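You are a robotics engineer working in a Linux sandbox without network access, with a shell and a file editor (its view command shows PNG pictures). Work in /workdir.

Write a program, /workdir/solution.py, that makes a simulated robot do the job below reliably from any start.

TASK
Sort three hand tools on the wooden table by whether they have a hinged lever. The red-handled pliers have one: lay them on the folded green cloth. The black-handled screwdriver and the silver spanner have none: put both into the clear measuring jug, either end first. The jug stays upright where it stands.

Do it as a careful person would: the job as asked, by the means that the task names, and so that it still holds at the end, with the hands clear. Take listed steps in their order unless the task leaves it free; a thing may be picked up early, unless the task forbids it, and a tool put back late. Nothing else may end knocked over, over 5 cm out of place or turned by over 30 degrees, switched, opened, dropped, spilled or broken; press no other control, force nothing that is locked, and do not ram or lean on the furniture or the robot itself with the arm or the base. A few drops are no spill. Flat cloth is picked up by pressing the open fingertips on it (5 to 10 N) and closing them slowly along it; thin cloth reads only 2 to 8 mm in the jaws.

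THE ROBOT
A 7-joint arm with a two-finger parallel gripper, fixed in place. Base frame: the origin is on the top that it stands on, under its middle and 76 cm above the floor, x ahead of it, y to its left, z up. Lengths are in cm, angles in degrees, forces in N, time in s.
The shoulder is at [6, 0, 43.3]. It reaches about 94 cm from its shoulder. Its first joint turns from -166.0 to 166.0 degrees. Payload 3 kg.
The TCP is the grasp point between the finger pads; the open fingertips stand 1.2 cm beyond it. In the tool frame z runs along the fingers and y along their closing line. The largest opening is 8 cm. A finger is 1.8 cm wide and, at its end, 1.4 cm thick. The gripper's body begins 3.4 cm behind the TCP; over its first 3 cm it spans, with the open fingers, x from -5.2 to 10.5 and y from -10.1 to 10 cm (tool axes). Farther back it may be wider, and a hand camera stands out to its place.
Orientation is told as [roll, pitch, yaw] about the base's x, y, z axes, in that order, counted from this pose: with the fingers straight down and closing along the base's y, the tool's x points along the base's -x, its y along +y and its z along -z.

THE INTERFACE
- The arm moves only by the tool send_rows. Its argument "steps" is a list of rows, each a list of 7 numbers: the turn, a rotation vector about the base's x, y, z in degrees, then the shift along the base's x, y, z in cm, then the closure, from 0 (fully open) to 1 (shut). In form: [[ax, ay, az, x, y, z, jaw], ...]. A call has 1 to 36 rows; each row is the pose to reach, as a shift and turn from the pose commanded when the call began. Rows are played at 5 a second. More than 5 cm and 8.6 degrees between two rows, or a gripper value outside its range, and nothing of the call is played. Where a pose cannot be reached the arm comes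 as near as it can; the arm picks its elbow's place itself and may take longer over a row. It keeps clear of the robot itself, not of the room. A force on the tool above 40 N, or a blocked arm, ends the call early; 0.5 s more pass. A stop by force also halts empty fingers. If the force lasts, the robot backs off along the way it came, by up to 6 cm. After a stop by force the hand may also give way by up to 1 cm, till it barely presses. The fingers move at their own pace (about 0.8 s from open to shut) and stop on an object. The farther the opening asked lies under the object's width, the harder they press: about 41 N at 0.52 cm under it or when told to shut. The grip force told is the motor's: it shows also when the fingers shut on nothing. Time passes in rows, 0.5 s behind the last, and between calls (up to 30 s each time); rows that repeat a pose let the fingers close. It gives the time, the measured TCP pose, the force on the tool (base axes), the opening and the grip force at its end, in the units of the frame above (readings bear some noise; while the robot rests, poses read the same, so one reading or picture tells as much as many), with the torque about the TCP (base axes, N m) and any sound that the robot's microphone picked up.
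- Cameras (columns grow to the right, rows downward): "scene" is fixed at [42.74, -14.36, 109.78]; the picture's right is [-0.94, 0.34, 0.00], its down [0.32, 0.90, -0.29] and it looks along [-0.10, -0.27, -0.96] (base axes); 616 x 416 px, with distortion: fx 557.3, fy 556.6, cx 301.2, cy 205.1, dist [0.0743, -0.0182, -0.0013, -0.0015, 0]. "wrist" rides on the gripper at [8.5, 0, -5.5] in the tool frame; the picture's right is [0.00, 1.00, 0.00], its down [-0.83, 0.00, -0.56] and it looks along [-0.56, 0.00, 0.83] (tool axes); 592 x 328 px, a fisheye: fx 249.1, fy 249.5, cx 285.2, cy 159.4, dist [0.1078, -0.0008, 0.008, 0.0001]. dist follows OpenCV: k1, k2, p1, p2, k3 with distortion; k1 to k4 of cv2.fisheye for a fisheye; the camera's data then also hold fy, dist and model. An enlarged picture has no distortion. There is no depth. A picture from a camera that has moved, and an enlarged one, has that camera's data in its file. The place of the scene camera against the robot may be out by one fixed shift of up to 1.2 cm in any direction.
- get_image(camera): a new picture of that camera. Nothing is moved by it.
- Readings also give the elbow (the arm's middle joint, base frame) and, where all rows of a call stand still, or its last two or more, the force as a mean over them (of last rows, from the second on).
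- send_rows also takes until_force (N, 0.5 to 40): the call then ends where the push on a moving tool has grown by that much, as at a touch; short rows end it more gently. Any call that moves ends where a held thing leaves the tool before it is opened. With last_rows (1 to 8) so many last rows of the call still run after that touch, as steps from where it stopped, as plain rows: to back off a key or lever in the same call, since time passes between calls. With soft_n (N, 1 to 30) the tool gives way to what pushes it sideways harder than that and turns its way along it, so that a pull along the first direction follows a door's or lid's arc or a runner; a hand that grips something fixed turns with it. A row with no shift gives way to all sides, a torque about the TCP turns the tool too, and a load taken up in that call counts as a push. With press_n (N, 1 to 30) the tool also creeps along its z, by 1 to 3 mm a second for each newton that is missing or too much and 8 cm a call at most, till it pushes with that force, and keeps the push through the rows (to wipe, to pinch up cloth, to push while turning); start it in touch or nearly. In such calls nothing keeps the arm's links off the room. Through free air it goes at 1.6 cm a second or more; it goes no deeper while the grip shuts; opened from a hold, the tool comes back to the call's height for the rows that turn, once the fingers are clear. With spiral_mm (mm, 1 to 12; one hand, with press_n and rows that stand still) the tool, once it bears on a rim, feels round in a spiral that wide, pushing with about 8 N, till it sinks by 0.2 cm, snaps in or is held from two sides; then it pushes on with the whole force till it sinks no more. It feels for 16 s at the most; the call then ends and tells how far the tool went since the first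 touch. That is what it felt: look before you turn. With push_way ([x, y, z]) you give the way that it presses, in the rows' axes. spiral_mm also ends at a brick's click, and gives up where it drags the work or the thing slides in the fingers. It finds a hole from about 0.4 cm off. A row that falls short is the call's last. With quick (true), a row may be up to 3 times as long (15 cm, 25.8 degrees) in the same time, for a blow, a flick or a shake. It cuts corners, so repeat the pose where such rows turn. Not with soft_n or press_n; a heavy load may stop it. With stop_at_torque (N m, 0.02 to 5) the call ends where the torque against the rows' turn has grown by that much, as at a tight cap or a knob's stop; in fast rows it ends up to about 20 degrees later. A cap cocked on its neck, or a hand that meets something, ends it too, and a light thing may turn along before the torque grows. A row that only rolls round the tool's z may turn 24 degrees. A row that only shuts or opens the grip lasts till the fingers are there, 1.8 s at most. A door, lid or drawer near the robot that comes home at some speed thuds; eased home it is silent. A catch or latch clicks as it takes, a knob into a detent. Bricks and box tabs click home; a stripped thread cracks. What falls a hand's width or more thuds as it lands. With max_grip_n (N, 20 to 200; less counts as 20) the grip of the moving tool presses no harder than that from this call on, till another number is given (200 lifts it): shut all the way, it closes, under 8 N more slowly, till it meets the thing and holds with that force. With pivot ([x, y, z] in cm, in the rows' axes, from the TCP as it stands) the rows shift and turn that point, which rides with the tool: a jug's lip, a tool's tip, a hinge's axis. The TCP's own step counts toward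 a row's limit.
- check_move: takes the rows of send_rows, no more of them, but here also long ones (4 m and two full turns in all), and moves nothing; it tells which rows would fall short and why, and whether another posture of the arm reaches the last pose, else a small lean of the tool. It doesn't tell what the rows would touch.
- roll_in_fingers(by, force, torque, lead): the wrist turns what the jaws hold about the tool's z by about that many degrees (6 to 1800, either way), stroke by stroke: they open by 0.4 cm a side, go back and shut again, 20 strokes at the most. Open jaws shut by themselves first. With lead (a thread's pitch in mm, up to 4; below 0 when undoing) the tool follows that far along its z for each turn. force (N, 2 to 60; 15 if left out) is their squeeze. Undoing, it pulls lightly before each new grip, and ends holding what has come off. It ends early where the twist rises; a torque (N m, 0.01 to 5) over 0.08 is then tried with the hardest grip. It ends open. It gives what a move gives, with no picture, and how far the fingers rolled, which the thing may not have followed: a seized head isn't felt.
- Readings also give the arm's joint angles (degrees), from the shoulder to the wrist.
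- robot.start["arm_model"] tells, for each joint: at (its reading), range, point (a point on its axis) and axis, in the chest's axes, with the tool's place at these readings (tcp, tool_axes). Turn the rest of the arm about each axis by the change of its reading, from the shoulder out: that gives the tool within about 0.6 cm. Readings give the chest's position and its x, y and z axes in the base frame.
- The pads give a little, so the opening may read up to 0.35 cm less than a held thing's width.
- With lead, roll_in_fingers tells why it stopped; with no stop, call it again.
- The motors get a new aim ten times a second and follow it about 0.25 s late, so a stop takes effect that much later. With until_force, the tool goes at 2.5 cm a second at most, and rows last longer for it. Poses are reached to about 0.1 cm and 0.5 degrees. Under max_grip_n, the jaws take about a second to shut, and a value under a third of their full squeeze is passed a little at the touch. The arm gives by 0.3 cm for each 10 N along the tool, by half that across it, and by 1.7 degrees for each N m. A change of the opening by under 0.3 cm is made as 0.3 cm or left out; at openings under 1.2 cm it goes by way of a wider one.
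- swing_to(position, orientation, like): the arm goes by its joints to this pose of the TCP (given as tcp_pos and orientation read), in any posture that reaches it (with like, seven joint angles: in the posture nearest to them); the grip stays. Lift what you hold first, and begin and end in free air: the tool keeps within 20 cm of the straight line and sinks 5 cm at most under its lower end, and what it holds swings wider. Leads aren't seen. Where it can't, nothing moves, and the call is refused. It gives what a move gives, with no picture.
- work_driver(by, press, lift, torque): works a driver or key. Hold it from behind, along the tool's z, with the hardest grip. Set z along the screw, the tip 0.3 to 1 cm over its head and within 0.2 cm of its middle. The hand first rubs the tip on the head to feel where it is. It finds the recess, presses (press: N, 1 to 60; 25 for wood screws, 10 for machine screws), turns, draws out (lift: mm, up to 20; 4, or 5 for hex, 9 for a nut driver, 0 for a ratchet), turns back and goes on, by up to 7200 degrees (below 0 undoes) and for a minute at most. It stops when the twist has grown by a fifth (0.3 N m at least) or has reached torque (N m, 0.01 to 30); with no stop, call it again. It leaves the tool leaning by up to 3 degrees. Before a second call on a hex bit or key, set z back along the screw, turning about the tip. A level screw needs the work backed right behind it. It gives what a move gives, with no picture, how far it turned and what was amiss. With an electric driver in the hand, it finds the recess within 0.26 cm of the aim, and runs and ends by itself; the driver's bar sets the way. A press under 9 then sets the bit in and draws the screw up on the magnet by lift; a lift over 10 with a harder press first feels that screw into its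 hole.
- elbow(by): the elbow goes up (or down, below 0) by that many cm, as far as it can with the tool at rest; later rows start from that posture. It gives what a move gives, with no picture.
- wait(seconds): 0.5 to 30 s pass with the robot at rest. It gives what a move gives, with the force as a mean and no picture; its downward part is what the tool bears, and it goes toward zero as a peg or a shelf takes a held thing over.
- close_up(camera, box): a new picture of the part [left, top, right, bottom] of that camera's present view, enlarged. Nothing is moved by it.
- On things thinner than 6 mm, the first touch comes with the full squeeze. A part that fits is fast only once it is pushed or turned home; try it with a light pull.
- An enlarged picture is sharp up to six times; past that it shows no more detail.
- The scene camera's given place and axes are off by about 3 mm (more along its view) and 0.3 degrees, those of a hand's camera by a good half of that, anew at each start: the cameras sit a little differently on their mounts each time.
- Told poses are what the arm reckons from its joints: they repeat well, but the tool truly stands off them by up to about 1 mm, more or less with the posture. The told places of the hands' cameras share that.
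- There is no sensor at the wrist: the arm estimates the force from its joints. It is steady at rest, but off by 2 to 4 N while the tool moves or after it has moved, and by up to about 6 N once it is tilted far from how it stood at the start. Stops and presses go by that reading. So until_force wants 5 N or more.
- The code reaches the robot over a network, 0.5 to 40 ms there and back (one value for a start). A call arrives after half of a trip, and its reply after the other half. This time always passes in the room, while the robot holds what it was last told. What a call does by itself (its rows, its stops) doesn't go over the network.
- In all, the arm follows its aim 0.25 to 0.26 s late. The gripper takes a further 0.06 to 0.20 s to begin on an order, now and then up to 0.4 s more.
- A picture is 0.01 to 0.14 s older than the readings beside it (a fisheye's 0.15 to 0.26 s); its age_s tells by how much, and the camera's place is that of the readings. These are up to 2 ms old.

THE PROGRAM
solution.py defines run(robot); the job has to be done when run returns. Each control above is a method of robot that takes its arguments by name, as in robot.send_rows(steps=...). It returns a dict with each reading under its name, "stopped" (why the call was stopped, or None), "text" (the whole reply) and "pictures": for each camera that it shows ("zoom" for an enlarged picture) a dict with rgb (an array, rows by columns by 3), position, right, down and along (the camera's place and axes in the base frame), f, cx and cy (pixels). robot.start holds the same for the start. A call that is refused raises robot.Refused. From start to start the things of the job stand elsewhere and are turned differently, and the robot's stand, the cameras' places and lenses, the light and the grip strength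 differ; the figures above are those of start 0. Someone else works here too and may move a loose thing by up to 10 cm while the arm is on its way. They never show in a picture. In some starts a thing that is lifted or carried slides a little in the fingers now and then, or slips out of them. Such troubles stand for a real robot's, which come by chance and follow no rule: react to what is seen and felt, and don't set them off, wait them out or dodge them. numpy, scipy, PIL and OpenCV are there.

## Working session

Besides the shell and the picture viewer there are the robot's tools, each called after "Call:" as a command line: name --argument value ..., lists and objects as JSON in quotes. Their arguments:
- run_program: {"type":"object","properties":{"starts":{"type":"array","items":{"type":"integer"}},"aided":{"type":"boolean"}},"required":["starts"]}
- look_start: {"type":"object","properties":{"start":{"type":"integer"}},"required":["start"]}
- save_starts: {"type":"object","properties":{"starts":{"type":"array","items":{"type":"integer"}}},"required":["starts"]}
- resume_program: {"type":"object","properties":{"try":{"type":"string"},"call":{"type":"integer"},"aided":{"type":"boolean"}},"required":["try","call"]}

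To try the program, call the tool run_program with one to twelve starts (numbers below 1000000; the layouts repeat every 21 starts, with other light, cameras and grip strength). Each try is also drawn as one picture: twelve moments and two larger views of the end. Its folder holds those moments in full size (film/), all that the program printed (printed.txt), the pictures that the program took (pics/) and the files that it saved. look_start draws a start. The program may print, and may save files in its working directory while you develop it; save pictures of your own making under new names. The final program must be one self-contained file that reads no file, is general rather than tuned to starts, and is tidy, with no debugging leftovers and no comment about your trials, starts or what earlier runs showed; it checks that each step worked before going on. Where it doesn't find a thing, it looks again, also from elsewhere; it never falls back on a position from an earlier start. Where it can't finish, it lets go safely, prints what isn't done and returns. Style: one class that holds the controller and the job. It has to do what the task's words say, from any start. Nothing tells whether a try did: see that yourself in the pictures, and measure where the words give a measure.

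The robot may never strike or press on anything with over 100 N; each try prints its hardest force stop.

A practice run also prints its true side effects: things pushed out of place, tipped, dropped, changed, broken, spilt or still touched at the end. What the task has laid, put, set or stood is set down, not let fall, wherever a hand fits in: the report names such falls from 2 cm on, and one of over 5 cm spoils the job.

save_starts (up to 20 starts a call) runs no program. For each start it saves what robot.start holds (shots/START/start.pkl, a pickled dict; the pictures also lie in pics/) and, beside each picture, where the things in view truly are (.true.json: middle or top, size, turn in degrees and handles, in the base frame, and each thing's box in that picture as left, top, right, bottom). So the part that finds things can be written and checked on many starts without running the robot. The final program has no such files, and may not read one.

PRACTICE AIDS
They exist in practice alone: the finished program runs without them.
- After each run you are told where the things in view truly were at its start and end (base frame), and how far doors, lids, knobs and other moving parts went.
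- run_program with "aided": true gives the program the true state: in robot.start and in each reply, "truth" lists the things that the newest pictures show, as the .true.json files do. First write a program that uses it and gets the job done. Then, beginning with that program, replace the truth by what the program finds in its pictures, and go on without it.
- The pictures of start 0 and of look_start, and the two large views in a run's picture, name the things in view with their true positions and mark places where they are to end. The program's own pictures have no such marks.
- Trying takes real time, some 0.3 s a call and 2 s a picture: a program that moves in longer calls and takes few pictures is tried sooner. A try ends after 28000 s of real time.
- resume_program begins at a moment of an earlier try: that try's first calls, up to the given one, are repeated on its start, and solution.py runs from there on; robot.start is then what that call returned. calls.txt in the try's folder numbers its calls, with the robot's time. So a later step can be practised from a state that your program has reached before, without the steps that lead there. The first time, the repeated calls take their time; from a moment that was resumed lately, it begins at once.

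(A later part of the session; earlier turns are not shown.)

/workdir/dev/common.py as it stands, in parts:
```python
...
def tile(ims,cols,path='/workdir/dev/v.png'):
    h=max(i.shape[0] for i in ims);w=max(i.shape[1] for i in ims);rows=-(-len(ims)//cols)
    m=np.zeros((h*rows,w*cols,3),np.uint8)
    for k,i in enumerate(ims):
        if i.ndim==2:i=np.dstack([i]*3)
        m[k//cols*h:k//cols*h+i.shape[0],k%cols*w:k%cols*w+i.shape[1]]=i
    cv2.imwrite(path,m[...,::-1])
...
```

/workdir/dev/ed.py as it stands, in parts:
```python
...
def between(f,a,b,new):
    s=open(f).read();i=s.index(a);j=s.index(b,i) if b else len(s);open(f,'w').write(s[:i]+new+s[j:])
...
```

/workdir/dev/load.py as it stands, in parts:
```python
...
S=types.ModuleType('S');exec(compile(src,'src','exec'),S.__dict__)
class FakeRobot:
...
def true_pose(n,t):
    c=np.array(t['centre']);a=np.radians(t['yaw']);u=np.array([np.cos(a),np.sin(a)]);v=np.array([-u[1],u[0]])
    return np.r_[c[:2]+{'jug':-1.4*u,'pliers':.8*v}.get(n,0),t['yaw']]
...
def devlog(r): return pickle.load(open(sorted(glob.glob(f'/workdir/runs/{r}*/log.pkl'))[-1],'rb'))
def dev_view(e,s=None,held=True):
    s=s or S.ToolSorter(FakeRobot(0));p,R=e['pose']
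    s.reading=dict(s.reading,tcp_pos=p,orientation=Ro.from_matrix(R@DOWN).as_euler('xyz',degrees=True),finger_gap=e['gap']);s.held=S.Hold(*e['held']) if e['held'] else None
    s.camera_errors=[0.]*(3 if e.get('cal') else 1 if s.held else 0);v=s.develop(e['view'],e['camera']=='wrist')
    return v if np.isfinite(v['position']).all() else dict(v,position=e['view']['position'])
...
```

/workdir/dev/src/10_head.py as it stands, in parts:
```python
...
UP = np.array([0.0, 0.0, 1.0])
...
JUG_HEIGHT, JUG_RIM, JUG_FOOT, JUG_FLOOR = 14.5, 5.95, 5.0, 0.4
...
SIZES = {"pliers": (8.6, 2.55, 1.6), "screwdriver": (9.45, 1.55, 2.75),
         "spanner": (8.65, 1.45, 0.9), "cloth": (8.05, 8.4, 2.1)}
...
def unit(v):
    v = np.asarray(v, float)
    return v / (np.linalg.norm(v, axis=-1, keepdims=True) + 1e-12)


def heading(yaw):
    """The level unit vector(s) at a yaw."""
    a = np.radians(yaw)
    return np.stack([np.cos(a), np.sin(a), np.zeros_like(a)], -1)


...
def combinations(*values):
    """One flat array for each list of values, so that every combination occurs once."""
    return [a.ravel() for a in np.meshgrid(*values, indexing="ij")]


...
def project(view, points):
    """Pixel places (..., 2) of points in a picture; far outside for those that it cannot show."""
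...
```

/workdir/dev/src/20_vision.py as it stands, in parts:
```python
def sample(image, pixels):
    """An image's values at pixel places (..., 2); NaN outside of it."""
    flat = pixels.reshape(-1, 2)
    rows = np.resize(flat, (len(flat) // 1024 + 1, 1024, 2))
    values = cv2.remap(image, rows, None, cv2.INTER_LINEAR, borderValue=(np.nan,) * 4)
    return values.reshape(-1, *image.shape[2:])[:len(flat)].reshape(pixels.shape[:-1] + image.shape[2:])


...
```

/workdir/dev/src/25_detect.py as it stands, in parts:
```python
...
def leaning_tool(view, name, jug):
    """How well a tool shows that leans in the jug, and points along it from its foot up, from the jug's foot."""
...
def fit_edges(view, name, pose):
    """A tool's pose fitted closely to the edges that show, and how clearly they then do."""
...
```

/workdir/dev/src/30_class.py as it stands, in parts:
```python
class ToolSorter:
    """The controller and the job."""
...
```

```bash
cd /workdir; cat dev/src/40_plan.py; cat dev/p_dev.py dev/load.py dev/t_lean.py dev/build.sh dev/ed.py dev/common.py
```

```text
    # ------------------------------------------------------------------ planning

    def crowding(self, points, ignore=()):
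        """The cost of having each set of points (n, m, 3) near other things; infinite if too near."""
        room = (self.clearance(points, ignore) - np.clip(0.3 + 0.1 * points[..., 2], 0.3, 1.2)).min(-1)
        return np.where((room > 0) & (points[..., 2].min(-1) > -0.5), np.maximum(0, 1 - room / 2.5) ** 2, np.inf)

    def best_moves(self, costs, positions, axes, ways, keep=400):
        """Those of the cheaper hand poses that the arm reaches, as (index, move), best first."""
        order = np.argsort(costs)[:keep]
        order = order[np.isfinite(costs[order])]
        if not len(order):
            return []
        joints, posture_costs = self.postures(positions[order], axes[order])
        reached = self.refine(joints, ways[order, -1], axes[order], 15)[1]
        totals = np.where(reached, costs[order] + posture_costs, np.inf)
        return [(order[k], Move(totals[k], positions[order[k]], axes[order[k]], ways[order[k]]))
                for k in np.argsort(totals) if np.isfinite(totals[k])]

    def hand_on(self, hold, poses):
        """The hand's positions and axes when the tool that it holds lies at these poses."""
        position, axes = self.resting_frame(hold.name, poses)
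        axes = axes @ hold.axes.T
        return position - axes @ hold.position, axes

    def holds(self, name, use):
        """The ways to take a tool off the table for a use, with their costs.

        To hold it upright the fingers slant toward its far end, and the camera looks along it.
        """
        for x, y, width, cost in GRIPS[use][name]:
            if use == "upright":
                turns = [(180 * (x < 0), tilt, 0, abs(tilt + 37) / 25) for tilt in (-43, -37, -31)]
            else:
                turns = [(side, tilt, lean, abs(tilt) / 45 + abs(lean) / 10)
                         for side in (0, 180) for tilt in (-35, -18, 0, 18)
                         for lean in ((0, -8, 8, -16, 16) if use == "slide" and name != "spanner" else (0,))]
            span, y = width + 2 * self.widening(name, x) * (y == 0), y + np.sign(y) * self.widening(name, x)
            for (side, tilt, lean, extra), spare in itertools.product(turns, (2.6, 1.4)):
                axes, opening = turn([1, 0, 0], lean) @ aim(side, tilt), min(span + spare, MAX_OPENING)
                # The fingertips go right down to the table, for the spanner is thin.
                height = 0.1 * (name != "spanner") - (hand_points(opening, 30) @ axes[2]).min()
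                if opening > span + 0.8:
                    yield (cost + extra + (2.6 + span - opening) / 2,
                           Hold(name, -np.array([x, y, height]) @ axes, axes.T, width, opening))

    @staticmethod
    def grip_key(hold):
        """What tells one way of holding a tool from another, whatever the opening."""
        return hold.name, *(hold.position @ hold.axes)[:2].round(1), hold.axes.tobytes()

    def grasps(self, name, use):
        """The holds in which a tool can be taken where it lies, each with its move, best first."""
        pose = self.things[name]
        ignore = [name, "cloth"] if self.cloth_margin(pose) > 0 else [name]
        options = [(cost + 2 * self.missed_holds.count(self.grip_key(hold)), hold) for cost, hold in self.holds(name, use)
                   if self.missed_holds.count(self.grip_key(hold)) < 2]
        if not options:
            return []
        costs, holds = zip(*options)
        positions, axes = map(np.array, zip(*[self.hand_on(hold, pose) for hold in holds]))
        descents = positions[:, None] + LOOK_HEIGHT * UP * [[0], [0.5], [1]]
        costs = np.array(costs) + [self.crowding(placed(hand_points(hold.opening), descent, hand), ignore).max()
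                                   for hold, descent, hand in zip(holds, descents, axes)]
        return [(holds[index], move) for index, move in self.best_moves(costs, positions, axes, descents[:, 2:])]

    def cloth_moves(self, hold):
        """Moves that lay the pliers on the cloth; under the robot's stand they slide in level."""
        centre, cloth_axes = frame_of(self.things["cloth"])
        x, y, yaws = combinations(np.arange(-3, 3.1, 1.5), np.arange(-3, 3.1, 1.5), np.arange(0, 360, 15))
        poses = self.things["cloth"] + np.stack([x, y, yaws], -1) @ cloth_axes.T
        overhang = -self.cloth_margin(placed(tool_points("pliers"), *frame_of(poses))).min(1)
        costs = 0.5 * np.maximum(overhang, 0) ** 2 + 0.06 * (x ** 2 + y ** 2)
        cheap = np.argsort(costs)[:300]
        positions, axes = self.hand_on(hold, poses[cheap])
        body = self.body_points(hold)
        outward = unit(centre - np.clip(centre, *np.array(STAND_BOXES[0]) * [1, 1, 0]) + 1e-3 * heading(0))
        moves = []
        for slide in (0, 4, 8, 12):
            ways = positions[:, None] + slide * outward + UP * [[1.2], [LOOK_HEIGHT]]
            crowding = np.max([self.crowding(placed(body, position, axes), ["pliers", "cloth"])
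                               for position in (positions, ways[:, 0], ways.mean(1), ways[:, 1])], 0)
            moves += [move for _, move in self.best_moves(costs[cheap] + crowding + slide / 12, positions, axes, ways)]
            if any(move.cost < 1.5 + slide / 12 for move in moves):
                break
        return sorted(moves, key=lambda move: move.cost)

    def jug_moves(self, hold):
        """Moves that stand the tool in the jug on its far end, clear of what is in it already."""
        length, width, height = SIZES[hold.name]
        along = hold.axes[:, 0] * np.sign(hold.position @ hold.axes[:, 0])
        tip = hold.position + length * along + height / 2 * hold.axes[:, 2]
        centre = self.things["jug"] * [1, 1, 0]
        spots = np.vstack([np.zeros(3)] + [size * heading(np.arange(0, 360, 45)) for size in (1.1, 2.2)])
        yaws, leans, picks = combinations(np.arange(-105, 106, 15), [-6, 0, 6, 12], np.arange(len(spots)))
        axes = aim(yaws + bearing(centre - self.shoulder), np.degrees(np.arctan2(along[0], along[2])) + leans)
        # The tool goes in along its own length, through one point of the jug's mouth.
        down = axes @ along
        mouths, slopes = spots[picks] + JUG_HEIGHT * UP, down / down[:, 2:]
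        tips = mouths + slopes * (JUG_FLOOR - JUG_HEIGHT)
        tip_width = width if hold.name == "spanner" else 0.3
        margin = np.minimum(JUG_RIM - 0.3 - width - np.linalg.norm(mouths[:, :2], axis=1),
                            JUG_FOOT - 0.3 - tip_width - np.linalg.norm(tips[:, :2], axis=1))
        costs = np.where(margin > 1.0, (4 - margin) ** 2 / 8, np.inf)
        for spine in self.jug_contents.values():
            passing = mouths[:, None] + slopes[:, None] * (spine[:, 2:] - JUG_HEIGHT)
            costs += np.maximum(0, 3.0 - np.linalg.norm(passing - spine, axis=-1).min(1)) ** 2 / 2
        positions = centre + tips - axes @ tip
        some = np.isfinite(costs)
        costs[some] += self.crowding(placed(hand_points(hold.opening, 3.0), positions[some], axes[some]), [hold.name])
        ways = positions + mouths - tips - 3.5 * down
        return [move for _, move in self.best_moves(costs, positions, axes, ways[:, None])]

    def table_costs(self, hold, poses, use):
        """The cost of leaving a tool at these poses on the table, to take it again for a use."""
        name = hold.name
        spine = placed(np.outer([-1, -0.5, 0, 0.5, 1], [SIZES[name][0], 0, 0]), *frame_of(poses))
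        room = self.table_room(spine, [name]).min(1)
        distance = np.linalg.norm((poses - self.things.get(name, self.position))[:, :2], axis=1)
        costs = (np.maximum(0, 8 - room) / 4 + distance / 50
                 + ((np.linalg.norm((poses - self.shoulder)[:, :2], axis=1) - 57) / 14) ** 2)
        costs[room < SIZES[name][1] + 1] = np.inf
        costs[np.argsort(costs)[500:]] = np.inf
        some = np.isfinite(costs)
        if some.any():
            costs[some] += self.crowding(placed(self.body_points(hold), *self.hand_on(hold, poses[some])), [name])
            later = min(self.holds(name, use), key=lambda entry: entry[0])[1]
            positions, axes = self.hand_on(later, poses[some])
            trouble = 2 * self.crowding(placed(hand_points(MAX_OPENING, 3.0), positions, axes), [name])
            costs[some] += np.minimum(trouble + self.postures(positions, axes)[1], 8)
        return costs

    def table_moves(self, hold):
        """Moves that lay the tool on the bare table, where it can be taken up in a better way."""
        poses = np.stack(combinations(np.arange(-20.0, 90, 5), np.arange(-80, 81, 5), np.arange(0, 360, 30)), -1)
        costs = self.table_costs(hold, poses, FINAL_USE[hold.name])
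        positions, axes = self.hand_on(hold, poses)
        return [move for _, move in self.best_moves(costs, positions, axes, positions[:, None] + 6 * UP)]

    def slide_moves(self, hold):
        """Moves that slide the tool straight over the table to where there is more room for it."""
        start = self.things[hold.name]
        lengths, yaws = combinations([5, 9, 13, 17], np.arange(0, 360, 15))
        shifts = lengths[:, None] * heading(yaws)
        costs = self.table_costs(hold, start + shifts, "flat")
        body = self.body_points(hold._replace(opening=hold.width))
        room = [self.clearance(placed(body, *self.hand_on(hold, start + part * shifts)), [hold.name]).min(1)
                for part in (0, 0.25, 0.5, 0.75)]
        costs[np.min(room, 0) < np.minimum(room[0], 1.5) - 0.2] = np.inf
        positions, axes = self.hand_on(hold, start + shifts)
        return [move for _, move in self.best_moves(costs, positions, axes, positions[:, None] + 6 * UP)]

    def final_moves(self, hold):
        return self.cloth_moves(hold) if hold.name == "pliers" else self.jug_moves(hold)

    def plan(self, name, use, endings):
        """Grasps for a use from which there are `endings` (moves for a hold), the best pair first."""
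        rated, ends = [], {}
        for hold, move in self.grasps(name, use):
            key = self.grip_key(hold)
            if key not in ends and len(ends) < 10 and not (len(rated) > 2 and move.cost > rated[0][0] - 1):
                ends[key] = min((end.cost for end in endings(hold)), default=np.inf)
            if np.isfinite(ends.get(key, np.inf)):
                rated = sorted(rated + [(move.cost + ends[key], hold, move)], key=lambda entry: entry[0])
        return [entry[1:] for entry in rated]


def run(robot):
    import pickle, traceback, warnings, time, builtins
    warnings.simplefilter('ignore')
    NAMES={'pliers':'pliers','folded cleaning cloth':'cloth','cross-head screwdriver':'screwdriver','measuring jug':'jug','spanner':'spanner'}
    LOG=[];TR={};lines=[];LIMIT=620
    class Abort(Exception): pass
    def tp(n,t):
        c=np.array(t['centre']);u=heading(t['yaw'])[:2];v=np.array([-u[1],u[0]])
        return np.r_[c[:2]+{'jug':-1.4*u,'pliers':.8*v}.get(n,0),t['yaw']]
    def say(*a): lines.append(f'{s.reading.get("time_s",0):5.0f} '+' '.join(str(x) for x in a))
    def err(self,name,view):
        T=LOG[view['id']]['T']
        if name in T and name in self.things and 'yaw' in T[name]:
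            t=tp(name,T[name]);d=self.things[name]-t;return np.r_[((d*[1,1,0])@turn(UP,t[2]))[:2],0 if name=='jug' else wrap(d[2],90 if name=='cloth' else 360)].round(2)
        return ''
    def pr(*a): say('PRINT',*a);builtins.print(round(s.reading.get('time_s',0)),*a)
    globals()['print']=pr
    po=polish;SC=[0]
    def po2(*a,**k):
        r=po(*a,**k)
        if k: SC[0]=round(float(r[1]),2)
        return r
    ca=candidates;CS=[0]
    def ca2(*a):
        r=ca(*a);CS[0]=round(float(r[0][0]),2) if r else 0;return r
    globals().update(polish=po2,candidates=ca2)
    lt=leaning_tool
    def lt2(view,name,jug):
        r=lt(view,name,jug);T=LOG[view['id']]['T']
        say('  leaning',name,'#%d'%view['id'],round(float(r[0]),2),'mid',(r[1][5]+jug*[1,1,0]).round(1),'true',T.get(name,{}).get('centre'));return r
    globals()['leaning_tool']=lt2
    class Dev(ToolSorter):
        def picture(self,camera):
            if time.time()-t0>LIMIT: raise Abort
            v=super().picture(camera)
            T={NAMES[t['name']]:t for t in self.last.get('truth',[]) if t['name'] in NAMES}
            for n,t in T.items():
                if n in TR and n not in self.touched and np.linalg.norm(np.subtract(t['centre'],TR[n]['centre']))>.4: say('  TRUTH moved',n,TR[n]['centre'],TR[n].get('yaw'),'->',t['centre'],t.get('yaw'))
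                if not(self.held and self.held.name==n): self.touched.discard(n)
            TR.update(T)
            if self.held and self.held.name in T:
                p,R=self.measured_pose();h=self.held
                say('  inhand',h.name,'#%d'%len(LOG),(((np.array(T[h.name]['centre'])-p)@R-h.position)@h.axes-[0,-.8*(h.name=='pliers'),SIZES[h.name][2]/2]).round(1),'gap',self.reading['finger_gap'])
            v['id']=len(LOG);LOG.append(dict(cal=1,view={k:x for k,x in v.items() if k not in('colour','tone')},camera=camera,T=T,gap=self.reading['finger_gap'],pose=self.measured_pose(),held=self.held and tuple(self.held),things=dict(self.things),handle=self.handle_yaw,t=self.reading.get('time_s'),stack=[f.name for f in traceback.extract_stack()[-9:-1] if f.name!='g'],q=self.joints))
            return v
        def spot(self,name,view,*a,**k):
            old=self.things.get(name);r=super().spot(name,view,*a,**k)
            if not k or r and not is_near(self.things[name],old,1.5,400): say('  spot',name,'#%d'%view['id'],r,CS[0],err(self,name,view))
            return r
        def confirm(self,name,view):
            r=super().confirm(name,view);say('  confirm',name,'#%d'%view['id'],r,SC[0],CS[0],err(self,name,view));return r
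        def scan(self,names):
            old=set(self.surveyed);super().scan(names)
            for n in old-self.surveyed: say('  SCAN moved',n,'#%d'%(len(LOG)-1),self.things[n].round(),self.alarms[-1].round())
        def glide(self,p,a,then=()):
            q=self.joints;r=super().glide(p,a,then)
            if not r: say('  GLIDE failed',q.round(),'to',p.round(),[f.name for f in traceback.extract_stack()[-5:-1] if f.name!='g'],self.chk[:110])
            return r
        def playable(self,*a):
            self.chk='-';return super().playable(*a)
        def follow(self,*a,**k):
            if self.held: self.touched.add(self.held.name)
            r=super().follow(*a,**k)
            if not r: say('  FOLLOW short',(self.reading['stopped'] or '')[:60],self.position.round(1),'goal',np.reshape(a[0],(-1,3))[-1].round(1),'F',self.reading['ft_force'],[f.name for f in traceback.extract_stack()[-4:-1] if f.name!='g'])
            return r
        def set_opening(self,o):
            g=super().set_opening(o);say('  open',round(o,1),'gap',g,self.position.round(1),'tilt',round(np.degrees(np.arccos(-self.axes[2,2]))),'q',self.joints.round());return g
        def release(self):
            n=super().release();say('  release',n,self.things[n].round(1),'z',self.position[2].round(1));return n
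    def wrapm(n):
        f=getattr(ToolSorter,n)
        def g(self,*a,**k):
            r=f(self,*a,**k)
            x=len(r) if isinstance(r,list) else r
            if n=='check_hold': x=np.round(r,2)
            if n=='straighten_arm': x=self.joints.round()
            if n=='plan' and r: x=(x,round(r[0][1].cost,1))
            if n=='survey' and a[0]=='jug': x=(x,self.handle_yaw,TR.get('jug',{}).get('yaw'))
            if n not in('hover_over','park') or not r: say(n,*[y for y in a if isinstance(y,str)],'->',x)
            return r
        setattr(Dev,n,g)
    for n in ('survey','plan','straighten_arm','hover_over','park','in_place','check_hold','slide','lay_on_table'):
        if hasattr(ToolSorter,n): wrapm(n)
    class R:
        def __getattr__(_,k):
            f=getattr(robot,k)
            if k in('get_image','close_up'):
                def g(**kw): s.last=f(**kw);return s.last
                return g
            if k=='check_move':
                def g(**kw):
                    try: r=f(**kw)
                    except robot.Refused as e: s.chk='REF '+str(e);raise
                    s.chk=r['text'];return r
                return g
            return f
    s=Dev(R());s.touched=set();s.chk='';t0=time.time();np.set_printoptions(suppress=True,linewidth=200)
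    try: s.run()
    except Abort: say('ABORT')
    except Exception: say(traceback.format_exc());builtins.print(traceback.format_exc()[-500:])
    say('end',sorted(s.done));builtins.print(lines[-1],'real',round(time.time()-t0))
    open('dev.txt','w').write('\n'.join(lines)+'\n');pickle.dump(LOG,open('log.pkl','wb'))
import glob,types,sys
from common import *
src=''.join(open(f).read() for f in sorted(glob.glob('/workdir/dev/src/*.py')))
S=types.ModuleType('S');exec(compile(src,'src','exec'),S.__dict__)
class FakeRobot:
    class Refused(Exception): pass
    def __init__(s,i): s.start=start(i%21 if i>=40 else i)
def true_pose(n,t):
    c=np.array(t['centre']);a=np.radians(t['yaw']);u=np.array([np.cos(a),np.sin(a)]);v=np.array([-u[1],u[0]])
    return np.r_[c[:2]+{'jug':-1.4*u,'pliers':.8*v}.get(n,0),t['yaw']]
def dev_wrist(s,v,gap=8):
    A=np.c_[v['right'],v['down'],v['along']];B=np.c_[[0,1,0],[-.827,0,-.562],[-.562,0,.827]];R=Ro.from_matrix(A@B.T).as_matrix();p=v['position']-R@[8.5,0,-5.5]
    s.reading=dict(s.reading,tcp_pos=p,orientation=Ro.from_matrix(R@DOWN).as_euler('xyz',degrees=True),finger_gap=gap)
    return s.develop(v,True)
def log(run,pat='*'): return pickle.load(open(sorted(glob.glob(f'/workdir/runs/{pat}_start{run}/log.pkl'))[-1],'rb'))
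def true_sorter(i):
    s=S.ToolSorter(FakeRobot(i));s.things={k:true_pose(k,t) for k,t in truth(i).items()};occ=np.zeros(S.GRID_SHAPE,bool)
    cells=np.moveaxis(np.indices(S.GRID_SHAPE),0,-1)+S.GRID_LOW;seen={}
    for j in (i%21,i%21+21):
      for c in('scene','wrist'):
        if j<40:
          for t in json.load(open(f'/workdir/shots/{j}/pics/000_{c}.true.json'))['things']:
            if t['name'] not in NAMES and 'size' in t and 'foot_top_z' in t and t['foot_top_z'][0]>-2: seen[t['name'],round(t['centre'][0]/5),round(t['centre'][1]/5)]=t
    for t in seen.values():
        o,R=S.frame_of([*t['centre'][:2],t.get('yaw',0)]);l=(cells[:,:,0]-o)@R
        m=(abs(l[...,0])<t['size'][0]/2)&(abs(l[...,1])<t['size'][1]/2);h=t['foot_top_z'][1]
        if 'cleaner' in t['name']: h=15
        occ[m,:int(h+1)]=True
    s.handle_yaw=s.things["jug"][2];s.seen=seen
    s.clutter_distance=S.ndimage.distance_transform_edt(~occ).astype(np.float32)-.5
    v=s.develop(s.robot.start['pictures']['scene'],False);w=S.wooden(v['tone'])&(cv2.blur(np.nan_to_num(v['tone'][...,2]),(5,5))<.12)
    s.bare_table=S.sample(w.astype(np.float32),S.project(v,cells[:,:,0]))>.5
    return s
def devlog(r): return pickle.load(open(sorted(glob.glob(f'/workdir/runs/{r}*/log.pkl'))[-1],'rb'))
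def dev_view(e,s=None,held=True):
    s=s or S.ToolSorter(FakeRobot(0));p,R=e['pose']
    s.reading=dict(s.reading,tcp_pos=p,orientation=Ro.from_matrix(R@DOWN).as_euler('xyz',degrees=True),finger_gap=e['gap']);s.held=S.Hold(*e['held']) if e['held'] else None
    s.camera_errors=[0.]*(3 if e.get('cal') else 1 if s.held else 0);v=s.develop(e['view'],e['camera']=='wrist')
    return v if np.isfinite(v['position']).all() else dict(v,position=e['view']['position'])
def draw(im,view,name,pos,axes,col):
    for look,h,c in S.OUTLINES[name]:
        for p in S.project(view,S.placed(S.outline(c,h,.3)[0],pos,axes)): cv2.circle(im,(int(round(p[0])),int(round(p[1]))),0,col,-1)
from load import *
import warnings;warnings.simplefilter('ignore')
np.set_printoptions(suppress=True,precision=2,linewidth=200)
ims=[]
for a in sys.argv[1:]:
  r,ids=a.split(':');L=devlog(r)
  for i in map(int,ids.split(',')):
    e=L[i];s=S.ToolSorter(FakeRobot(0));v=dev_view(e,s);j=true_pose('jug',e['T']['jug']);K=3;c=S.project(v,j*[1,1,0]+[0,0,8]);x0,y0=max(0,int(c[0])-60),max(0,int(c[1])-60)
    im=cv2.resize(e['view']['rgb'][y0:y0+120,x0:x0+120],None,fx=K,fy=K,interpolation=cv2.INTER_CUBIC)
    for n in('spanner','screwdriver'):
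        sc,sp=S.leaning_tool(v,n,j);print(r,i,n,round(float(sc),2),sp[5]+j*[1,1,0],e['T'].get(n,{}).get('centre'))
        for p in S.project(v,sp+j*[1,1,0]): cv2.circle(im,tuple(((p-[x0,y0]+.5)*K).astype(int).tolist()),2,(255,0,0) if n=='spanner' else (0,255,0),-1)
    ims.append(im)
tile(ims,min(4,len(ims)))
#!/bin/bash
cd /workdir; cat dev/src/*.py "$@" > solution.py; python3 -m py_compile solution.py && wc -l solution.py; rm -rf __pycache__
def sub(f,a,b,n=1):
    s=open(f).read();assert s.count(a)>=1,(f,a);open(f,'w').write(s.replace(a,b) if n==0 else s.replace(a,b,n))
def between(f,a,b,new):
    s=open(f).read();i=s.index(a);j=s.index(b,i) if b else len(s);open(f,'w').write(s[:i]+new+s[j:])
H,V,D,C,P,J=['/workdir/dev/src/'+f for f in('10_head.py','20_vision.py','25_detect.py','30_class.py','40_plan.py','50_job.py')]
import pickle, json, numpy as np, cv2
NAMES={'pliers':'pliers','folded cleaning cloth':'cloth','cross-head screwdriver':'screwdriver','measuring jug':'jug','spanner':'spanner'}
def start(i): return pickle.load(open(f'/workdir/shots/{i}/start.pkl','rb'))
def truth(i):
    T={}
    for c in('scene','wrist'):
        for t in json.load(open(f'/workdir/shots/{i}/pics/000_{c}.true.json'))['things']:
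            if t['name'] in NAMES: T.setdefault(NAMES[t['name']],t)
    return T
from scipy.spatial.transform import Rotation as Ro
DOWN=np.diag([-1.,1,-1])
def rot(o): return Ro.from_euler('xyz',o,degrees=True).as_matrix()@DOWN
def project(c,X):
    d=np.asarray(X,float)-c['position'];x=d@c['right'];y=d@c['down'];z=d@c['along']
    m=c.get('model');k=c.get('dist')
    if m=='fisheye':
        r=np.hypot(x,y)+1e-9;t=np.arctan2(r,z);t2=t*t;s=t*(1+t2*(k[0]+t2*(k[1]+t2*(k[2]+t2*k[3]))))/r;a,b=x*s,y*s
    else:
        a,b=x/z,y/z
        if k is not None:
            r2=a*a+b*b;g=1+r2*(k[0]+r2*(k[1]+r2*k[4]));a,b=a*g+2*k[2]*a*b+k[3]*(r2+2*a*a),b*g+k[2]*(r2+2*b*b)+2*k[3]*a*b
    return np.stack([c['cx']+c['f']*a,c['cy']+c.get('fy',c['f'])*b],-1)
def rect(c,o,eu,ev,ur,vr,ppc,grid=True):
    u=np.arange(ur[0],ur[1],1/ppc);v=np.arange(vr[0],vr[1],1/ppc)
    X=np.asarray(o)+u[None,:,None]*np.asarray(eu)+v[:,None,None]*np.asarray(ev)
    m=project(c,X).astype(np.float32);im=cv2.remap(c['rgb'],m[...,0],m[...,1],cv2.INTER_CUBIC)
    if grid:
        g=im.copy()
        for a in range(int(np.ceil(ur[0])),int(ur[1])+1):
            x=int((a-ur[0])*ppc);cv2.line(g,(x,0),(x,9999),(0,255,255) if a%5==0 else (0,120,255),1)
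            if a%2==0:cv2.putText(im,str(a),(x+1,10),0,.35,(255,255,0))
        for a in range(int(np.ceil(vr[0])),int(vr[1])+1):
            x=int((a-vr[0])*ppc);cv2.line(g,(0,x),(9999,x),(0,255,255) if a%5==0 else (0,120,255),1)
            if a%2==0:cv2.putText(im,str(a),(0,x-1),0,.35,(255,255,0))
        im=cv2.addWeighted(im,.72,g,.28,0)
    return im
def tile(ims,cols,path='/workdir/dev/v.png'):
    h=max(i.shape[0] for i in ims);w=max(i.shape[1] for i in ims);rows=-(-len(ims)//cols)
    m=np.zeros((h*rows,w*cols,3),np.uint8)
    for k,i in enumerate(ims):
        if i.ndim==2:i=np.dstack([i]*3)
        m[k//cols*h:k//cols*h+i.shape[0],k%cols*w:k%cols*w+i.shape[1]]=i
    cv2.imwrite(path,m[...,::-1])
def pic(e): return list(e['pictures'].values())[0]
```

```bash
cd /workdir; ls runs | tail -8; tail -22 runs/019_start0/calls.txt | cut -c1-150; cat runs/019_start0/dev.txt | tail -32 | cut -c1-170
```

```text
014_start9
015_start0
016_start2
017_start2
018_start2
019_start0
019_start13
019_start9
261 349.3 s check_move
262 351.0 s send_rows
263 351.1 s check_move
264 355.0 s send_rows
265 356.0 s wait
266 356.0 s get_image
267 356.2 s check_move
268 359.9 s send_rows
269 359.9 s get_image
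270 368.0 s send_rows
271 370.4 s send_rows
272 373.5 s send_rows
273 373.6 s check_move
274 376.5 s send_rows
275 377.3 s elbow
276 377.4 s check_move
277 382.9 s send_rows
278 382.9 s check_move
279 385.0 s send_rows
280 386.1 s wait
281 386.1 s get_image
282 387.8 s send_rows
  250   open 0.0 gap 1.8 [ 58.4 -29.3   1.5] tilt 37 q [ -9.  59. -14.  98. -40.  40. -43.]
  256   open 0.0 gap 0.0 [ 57.  -29.1  16.5] tilt 15 q [-26.  32.  -2. 117. -25.  35. -67.]
  256   release spanner [  53.8  -34.7 -119.8] z 16.5
  256 PRINT Starting this step afresh: the spanner slipped out of the fingers.
  265   spot spanner #35 True 0.93 [ 0.25 -0.35 -0.12]
  271 survey spanner -> True
  271 plan spanner upright -> (4, np.float64(0.1))
  281   confirm spanner #38 True 0.81 [ 0.39 -0.01  0.01]
  288   open 0.0 gap 1.8 [ 59.2 -25.    1.5] tilt 37 q [-10.  57.  -8.  99. -46.  43. -38.]
  300   inhand spanner #39 [-0.5 -0.  -0.6] gap 1.8
  300   confirm jug #39 True 0.64 [-0.13  0.62  0.  ]
  304   inhand spanner #40 [-0.5 -0.1 -0.6] gap 1.8
  312   release spanner [ 52.9 -57.5  -2.7] z 16.6
  314   open 4.7 gap 4.61 [ 51.8 -58.5  16.6] tilt 53 q [ -77.   69.   24.   60.   31.   71. -118.]
  325   spot jug #41 True 0.8 [0.1  0.41 0.  ]
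  325   leaning spanner #41 0.31 mid [ 50.6 -60.1   9.1] true [52.0, -60.0, 8.5]
  325 in_place spanner -> True
  325 plan screwdriver upright -> (4, np.float64(0.9))
  337   confirm screwdriver #43 True 0.95 [ 0.15 -0.03  0.44]
  344   open 0.0 gap 3.04 [ 40.6 -36.7   1.6] tilt 31 q [-60.  50.   7. 113.  33.  40.  28.]
  356   inhand screwdriver #44 [-0.2  0.1 -0.2] gap 3.02
  356 check_hold -> [0.79 0.   0.   0.  ]
  356   confirm jug #44 True 0.65 [-0.32  0.05  0.  ]
  360   inhand screwdriver #45 [-0.1  0.  -0.1] gap 3.02
  368   release screwdriver [ 52.8 -58.4  69.3] z 16.4
  370   open 5.7 gap 5.68 [ 53.1 -57.5  16.4] tilt 53 q [-11.  63. -42.  89. -33.  29. 109.]
  377 straighten_arm -> [-31.  23. -22.  95.   9.  64.  54.]
  386   spot jug #46 True 0.77 [0.01 0.27 0.  ]
  386   leaning spanner #46 0.29 mid [ 53.  -54.8   8.8] true [52.0, -60.0, 8.5]
  386   leaning screwdriver #46 0.33 mid [ 51.6 -60.   10.1] true [54.0, -57.7, 8.6]
  386 in_place screwdriver -> True
  388 end ['pliers', 'screwdriver', 'spanner']
```

```bash
cd /workdir; cp solution.py dev/solution_019.py; cat > solution.py <<'EOF'
import pickle, numpy as np
def run(robot):
    out=[]
    def look():
        robot.wait(seconds=0.5)
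        v=robot.get_image(camera='wrist');p=v['pictures']['wrist']
        d=np.array([52.5,-58.5,10.])-p['position'];x,y,z=d@p['right'],d@p['down'],d@p['along']
        r=np.hypot(x,y);t=np.arctan2(r,z);u=p['cx']+p['f']*t*x/r;w=p['cy']+p['f']*t*y/r
        h=p['f']*9/np.linalg.norm(d)
        zz=robot.close_up(camera='wrist',box=[int(u-h),int(w-h),int(u+h),int(w+h)])
        print(v['tcp_pos'] if 'tcp_pos' in v else None,p['position'],u,w,h,{k:(x if k!='rgb' else x.shape) for k,x in zz['pictures']['zoom'].items()})
        out.append((p,zz['pictures']['zoom']))
    look()
    robot.send_rows(steps=[[0,0,0,-2*k,2*k,0,0.3] for k in range(1,6)])
    look()
    pickle.dump(out,open('z.pkl','wb'))
EOF
```

```text
(no output)
```

Call:
resume_program --try "019_start0" --call 281

```text
start 0: the program ran to its end; ended at 390 s after 7 calls; force stops 0; side effects: none; picture: runs/020_start0/film.png
truly, at the start (base frame, cm): pliers middle [30.2, -43.0, 0.8], turned -11.0 degrees; folded cleaning cloth middle [19.1, -17.8, 1.0], turned 118.0 degrees; cross-head screwdriver middle [42.9, -30.7, 1.4], turned 68.0 degrees; measuring jug middle [51.9, -56.3, 7.3], turned 136.0 degrees; spanner middle [59.8, -33.5, 0.4], turned 10.0 degrees
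truly, at the end (base frame, cm): pliers middle [19.6, -21.0, 2.8], turned 1.0 degrees; folded cleaning cloth middle [19.1, -17.8, 1.0], turned 117.0 degrees; cross-head screwdriver middle [54.0, -57.7, 8.6], turned 84.0 degrees; measuring jug middle [51.9, -56.3, 7.3], turned 136.0 degrees; spanner middle [52.0, -60.0, 8.5], turned 67.0 degrees; ball bearing middle [68.5, -39.6, 0.8], turned -45.0 degrees
truly, parts that move: track link turns from 0 (shut) to 50 (open) degrees: -0 at the start, -0 to -0 on the way, -0 at the end; track link turns from 0 (shut) to 50 (open) degrees: -0 at the start, -0 to -0 on the way, -0 at the end; track link turns from 0 (shut) to 50 (open) degrees: -0 at the start, -0 to -0 on the way, -0 at the end; track link turns from 0 (shut) to 50 (open) degrees: -0 at the start, -0 to -0 on the way, -0 at the end; track link turns from 0 (shut) to 50 (open) degrees: 0 at the start, 0 to 0 on the way, 0 at the end; track link turns from 0 (shut) to 50 (open) degrees: -0 at the start, -0 to -0 on the way, -0 at the end; track link turns from 0 (shut) to 50 (open) degrees: 0 at the start, 0 to 0 on the way, 0 at the end; track link turns from 0 (shut) to 50 (open) degrees: 0 at the start, 0 to 0 on the way, 0 at the end
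None [ 53.07 -57.56  48.01] 281.9179893803561 117.47123179596804 58.95719404362091 {'position': array([ 53.07, -57.56,  48.01]), 'right': array([-0.634 ,  0.7734,  0.0035]), 'down': array([0.7659, 0.6273, 0.1406]), 'along': array([ 0.1065,  0.0919, -0.9901]), 'f': 1187.1, 'cx': 317.5, 'cy': 510.4, 'age_s': 0.16, 'rgb': (592, 592, 3)}
None [ 43.05 -47.52  48.05] 193.53034472017293 128.14954936070384 55.06400559165387 {'position': array([ 43.05, -47.52,  48.05]), 'right': array([-0.6339,  0.7734,  0.0033]), 'down': array([0.766 , 0.6273, 0.1401]), 'along': array([ 0.1063,  0.0914, -0.9901]), 'f': 1157.1, 'cx': 765.6, 'cy': 460.5, 'age_s': 0.172, 'rgb': (592, 592, 3)}
```

```bash
cd /workdir/dev; cp solution_019.py ../solution.py; python3 -c "
from common import *
o=pickle.load(open('../runs/020_start0/z.pkl','rb'));tile([z['rgb'] for p,z in o],2)"
```

```text
(no output)
```

View /workdir/dev/v.png

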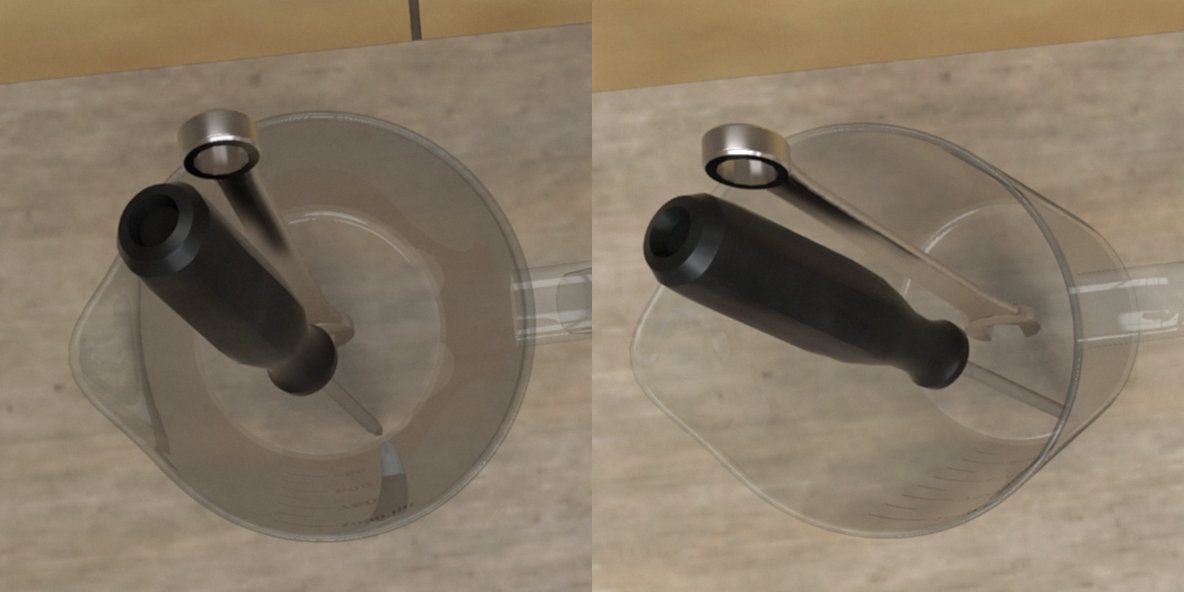

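```bash
cd /workdir/dev; cat > /tmp/e.py <<'EOF'
import sys;sys.path.insert(0,'/workdir/dev')
from ed import *
between(D,'def leaning_tool(','def fit_edges(','''def leaning_tool(views, name, jug):
    """How well a tool shows that leans on the jug's rim, and points along it, counted from the jug's foot.

    Steel mirrors the table there, so the screwdriver is told by its black handle and the spanner by
    the fine bright and dark marks on its upper end.
    """
    length, _, height = SIZES[name]
    yaws, backs, asides = combinations(np.arange(0, 360, 4), np.arange(-1, 4.6, 0.5), np.arange(-3, 3.1, 0.5))
    feet = asides[:, None] * heading(yaws + 90) - backs[:, None] * heading(yaws) + JUG_FLOOR * UP
    up = unit((JUG_RIM - 0.3 - height / 2) * heading(yaws) + JUG_HEIGHT * UP - feet)
    spines = feet[:, None] + np.linspace(0, 2 * length - 1, 10)[:, None] * up[:, None]
    scores = []
    for view in views:
        light = np.exp(np.nan_to_num(view["tone"][..., 0]))
        size = int(1.6 * view["f"] / np.linalg.norm(view["position"] - jug * [1, 1, 0] - JUG_HEIGHT * UP)) | 1
        disc = cv2.getStructuringElement(cv2.MORPH_ELLIPSE, (size, size))
        if name == "spanner":
            marks = cv2.morphologyEx(light, cv2.MORPH_CLOSE, disc) - cv2.morphologyEx(light, cv2.MORPH_OPEN, disc)
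        else:
            marks = np.clip(2 - 3 * light, 0, 1)
        shown = spines[:, -1:] if name == "spanner" else spines[:, 5:]
        scores.append(sample(cv2.blur(marks, (size, size)), project(view, shown + jug * [1, 1, 0])).mean(1))
    scores = np.nan_to_num(np.min(scores, 0) + np.mean(scores, 0)) / 2
    offsets = np.hypot(backs, asides)
    best = np.where(offsets < JUG_FOOT - 0.3, scores - 0.005 * offsets, -1).argmax()
    return scores[best], spines[best]


''')
EOF
python3 /tmp/e.py
cat > t_lean.py <<'EOF'
from load import *
import warnings;warnings.simplefilter('ignore')
np.set_printoptions(suppress=True,precision=2,linewidth=200)
ims=[]
for a in sys.argv[1:]:
  r,ids=a.split(':');L=devlog(r)
  for g in ids.split(','):
    es=[L[int(i)] for i in g.split('+')];e=es[0];s=S.ToolSorter(FakeRobot(0));vs=[dev_view(x,s) for x in es];v=vs[0];j=true_pose('jug',e['T']['jug']) if 'jug' in e['T'] else e['things']['jug'];K=2.5;c=S.project(v,j*[1,1,0]+[0,0,8]);x0,y0=max(0,int(c[0])-60),max(0,int(c[1])-60)
    im=cv2.resize(e['view']['rgb'][y0:y0+120,x0:x0+120],None,fx=K,fy=K,interpolation=cv2.INTER_CUBIC)
    for n in('spanner','screwdriver'):
        sc,sp=S.leaning_tool(vs,n,j);print(r,g,n,round(float(sc),2),sp[5]+j*[1,1,0],e['T'].get(n,{}).get('centre'))
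        for p in S.project(v,sp+j*[1,1,0]): cv2.circle(im,tuple(((p-[x0,y0]+.5)*K).astype(int).tolist()),2,(255,0,0) if n=='spanner' else (0,255,0),-1)
    ims.append(im)
tile(ims,min(4,len(ims)))
EOF
python3 t_lean.py 019_start0:2+3+4,41,46 019_start9:2+3+4,40,52 014_start9:118 019_start13:2+3+4
```

```text
019_start0 2+3+4 spanner 0.09 [ 50.65 -55.1    8.9 ] [59.8, -33.5, 0.4]
019_start0 2+3+4 screwdriver 0.0 [ 51.29 -59.66   9.92] [42.9, -30.7, 1.4]
019_start0 41 spanner 0.28 [ 52.17 -60.8    9.06] [52.0, -60.0, 8.5]
019_start0 41 screwdriver 0.04 [ 52.02 -60.02   9.92] [42.9, -30.7, 1.4]
019_start0 46 spanner 0.39 [ 52.09 -59.79   8.69] [52.0, -60.0, 8.5]
019_start0 46 screwdriver 0.95 [ 53.61 -59.21   9.47] [54.0, -57.7, 8.6]
019_start9 2+3+4 spanner 0.06 [96.13  5.31  8.9 ] [80.8, -7.9, 0.4]
019_start9 2+3+4 screwdriver 0.0 [94.84  3.    9.92] [53.5, 15.1, 1.4]
019_start9 40 spanner 0.23 [94.12  2.77  9.07] [94.2, 2.6, 8.4]
019_start9 40 screwdriver 0.03 [94.81  2.58  9.92] [53.5, 15.1, 1.4]
019_start9 52 spanner 0.25 [94.57  2.38  8.9 ] [94.3, 2.9, 8.4]
019_start9 52 screwdriver 0.97 [98.42  1.12  9.2 ] [97.4, 1.4, 8.6]
014_start9 118 spanner 0.33 [98.21  5.47  8.75] [97.2, 5.4, 8.6]
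014_start9 118 screwdriver 0.04 [97.    5.38  9.92] [53.5, 15.1, 1.4]
019_start13 2+3+4 spanner 0.09 [57.3  56.04  8.9 ] [62.4, 41.7, 0.4]
019_start13 2+3+4 screwdriver 0.0 [57.63 60.36  9.92] [29.9, 62.1, 1.4]
```

View /workdir/dev/v.png

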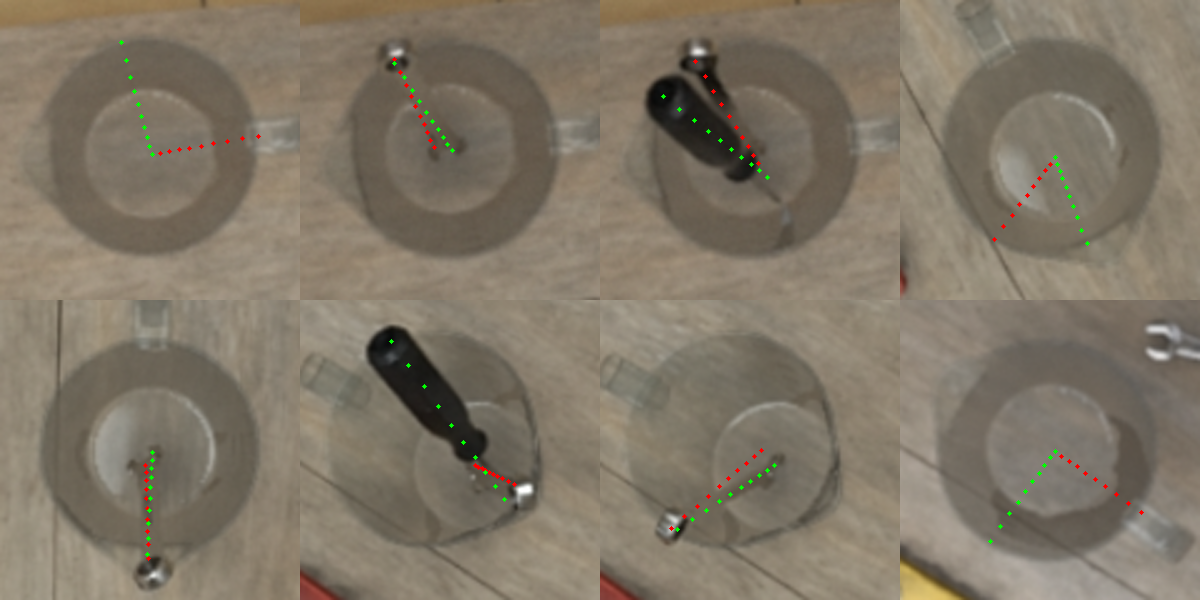

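```bash
cd /workdir; grep -n -B3 -A4 "GLIDE" runs/019_start9/dev.txt | cut -c1-260 | head -70; grep -n "GLIDE" runs/019_start0/dev.txt runs/019_start13/dev.txt | cut -c1-260
```

```text
59-  342   leaning spanner #40 0.36 mid [96.3  4.9  8.7] true [94.2, 2.6, 8.4]
60-  342 in_place spanner -> True
61-  342 plan screwdriver upright -> (6, np.float64(1.1))
62:  346   GLIDE failed [  -6.   14.   12.  106.   -4.   60. -178.] to [68.  5. 39.] ['<genexpr>', 'advance', 'take', 'reach'] would fall short: row 20, 21, 22, 23, 24, 25, 26, 27, 28, 29, 30 (row 20: joint 7 at its end (1 is at the shou
63:  346   GLIDE failed [  -6.   14.   12.  106.   -4.   60. -178.] to [68.  5. 39.] ['<genexpr>', 'advance', 'take', 'reach'] would fall short: row 20, 21, 22, 23, 24, 25, 26, 27, 28, 29, 30 (row 20: joint 7 at its end (1 is at the shou
64:  346   GLIDE failed [  -6.   14.   12.  106.   -4.   60. -178.] to [68.  5. 39.] ['<genexpr>', 'advance', 'take', 'reach'] would fall short: row 20, 21, 22, 23, 24, 25, 26, 27, 28, 29, 30 (row 20: joint 7 at its end (1 is at the shou
65:  346   GLIDE failed [  -6.   14.   12.  106.   -4.   60. -178.] to [68.  5. 39.] ['<genexpr>', 'advance', 'take', 'reach'] would fall short: row 20, 21, 22, 23, 24, 25, 26, 27, 28, 29, 30 (row 20: joint 7 at its end (1 is at the shou
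66:  346   GLIDE failed [  -6.   14.   12.  106.   -4.   60. -178.] to [68.  5. 39.] ['<genexpr>', 'advance', 'take', 'reach'] would fall short: row 20, 21, 22, 23, 24, 25, 26, 27, 28, 29, 30 (row 20: joint 7 at its end (1 is at the shou
67:  346   GLIDE failed [  -6.   14.   12.  106.   -4.   60. -178.] to [68.  5. 39.] ['<genexpr>', 'advance', 'take', 'reach'] would fall short: row 20, 21, 22, 23, 24, 25, 26, 27, 28, 29, 30 (row 20: joint 7 at its end (1 is at the shou
68-  346 PRINT Starting this step afresh: the arm did not reach the screwdriver.
69-  346 plan screwdriver upright -> (6, np.float64(3.1))
70:  350   GLIDE failed [  -6.   14.   12.  106.   -4.   60. -178.] to [68.  5. 39.] ['<genexpr>', 'advance', 'take', 'reach'] would fall short: row 20, 21, 22, 23, 24, 25, 26, 27, 28, 29, 30 (row 20: joint 7 at its end (1 is at the shou
71:  350   GLIDE failed [  -6.   14.   12.  106.   -4.   60. -178.] to [68.  5. 39.] ['<genexpr>', 'advance', 'take', 'reach'] would fall short: row 20, 21, 22, 23, 24, 25, 26, 27, 28, 29, 30 (row 20: joint 7 at its end (1 is at the shou
72:  350   GLIDE failed [  -6.   14.   12.  106.   -4.   60. -178.] to [68.  5. 39.] ['<genexpr>', 'advance', 'take', 'reach'] would fall short: row 20, 21, 22, 23, 24, 25, 26, 27, 28, 29, 30 (row 20: joint 7 at its end (1 is at the shou
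73:  350   GLIDE failed [  -6.   14.   12.  106.   -4.   60. -178.] to [68.  5. 39.] ['<genexpr>', 'advance', 'take', 'reach'] would fall short: row 20, 21, 22, 23, 24, 25, 26, 27, 28, 29, 30 (row 20: joint 7 at its end (1 is at the shou
74:  350   GLIDE failed [  -6.   14.   12.  106.   -4.   60. -178.] to [68.  5. 39.] ['<genexpr>', 'advance', 'take', 'reach'] would fall short: row 20, 21, 22, 23, 24, 25, 26, 27, 28, 29, 30 (row 20: joint 7 at its end (1 is at the shou
75:  350   GLIDE failed [  -6.   14.   12.  106.   -4.   60. -178.] to [68.  5. 39.] ['<genexpr>', 'advance', 'take', 'reach'] would fall short: row 20, 21, 22, 23, 24, 25, 26, 27, 28, 29, 30 (row 20: joint 7 at its end (1 is at the shou
76-  350 PRINT Starting this step afresh: the arm did not reach the screwdriver.
77-  350 plan screwdriver upright -> 0
78-  350 plan screwdriver flat -> (6, np.float64(0.8))
79-  362   confirm screwdriver #44 True 0.87 [ 0.27 -0.07  0.  ]
--
93-  439   inhand screwdriver #51 [ 0.1 -0.  -0.7] gap 3.05
94-  447   release screwdriver [ 96.5   0.5 151.6] z 17.4
95-  450   open 5.7 gap 5.74 [95.8  0.9 17.4] tilt 53 q [ 14.  84. -32.  40. -21.  19.  68.]
96:  456   GLIDE failed [ 3. 21. -3. 95.  1. 64. 28.] to [72.  0. 39.] ['hover_over', 'travel_to_best', 'reach'] would fall short: row 26, 27, 28, 29, 30 (row 26: joint 7 at its end (1 is at the shoulder); short by 0.0 cm a
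97-  465   spot jug #52 True 0.7 [-0.16 -0.24  0.  ]
98-  465   leaning spanner #52 0.31 mid [95.  -0.4  9.3] true [94.3, 2.9, 8.4]
99-  465   leaning screwdriver #52 0.43 mid [98.   0.8  9.3] true [97.4, 1.4, 8.6]
100-  465 in_place screwdriver -> True
```

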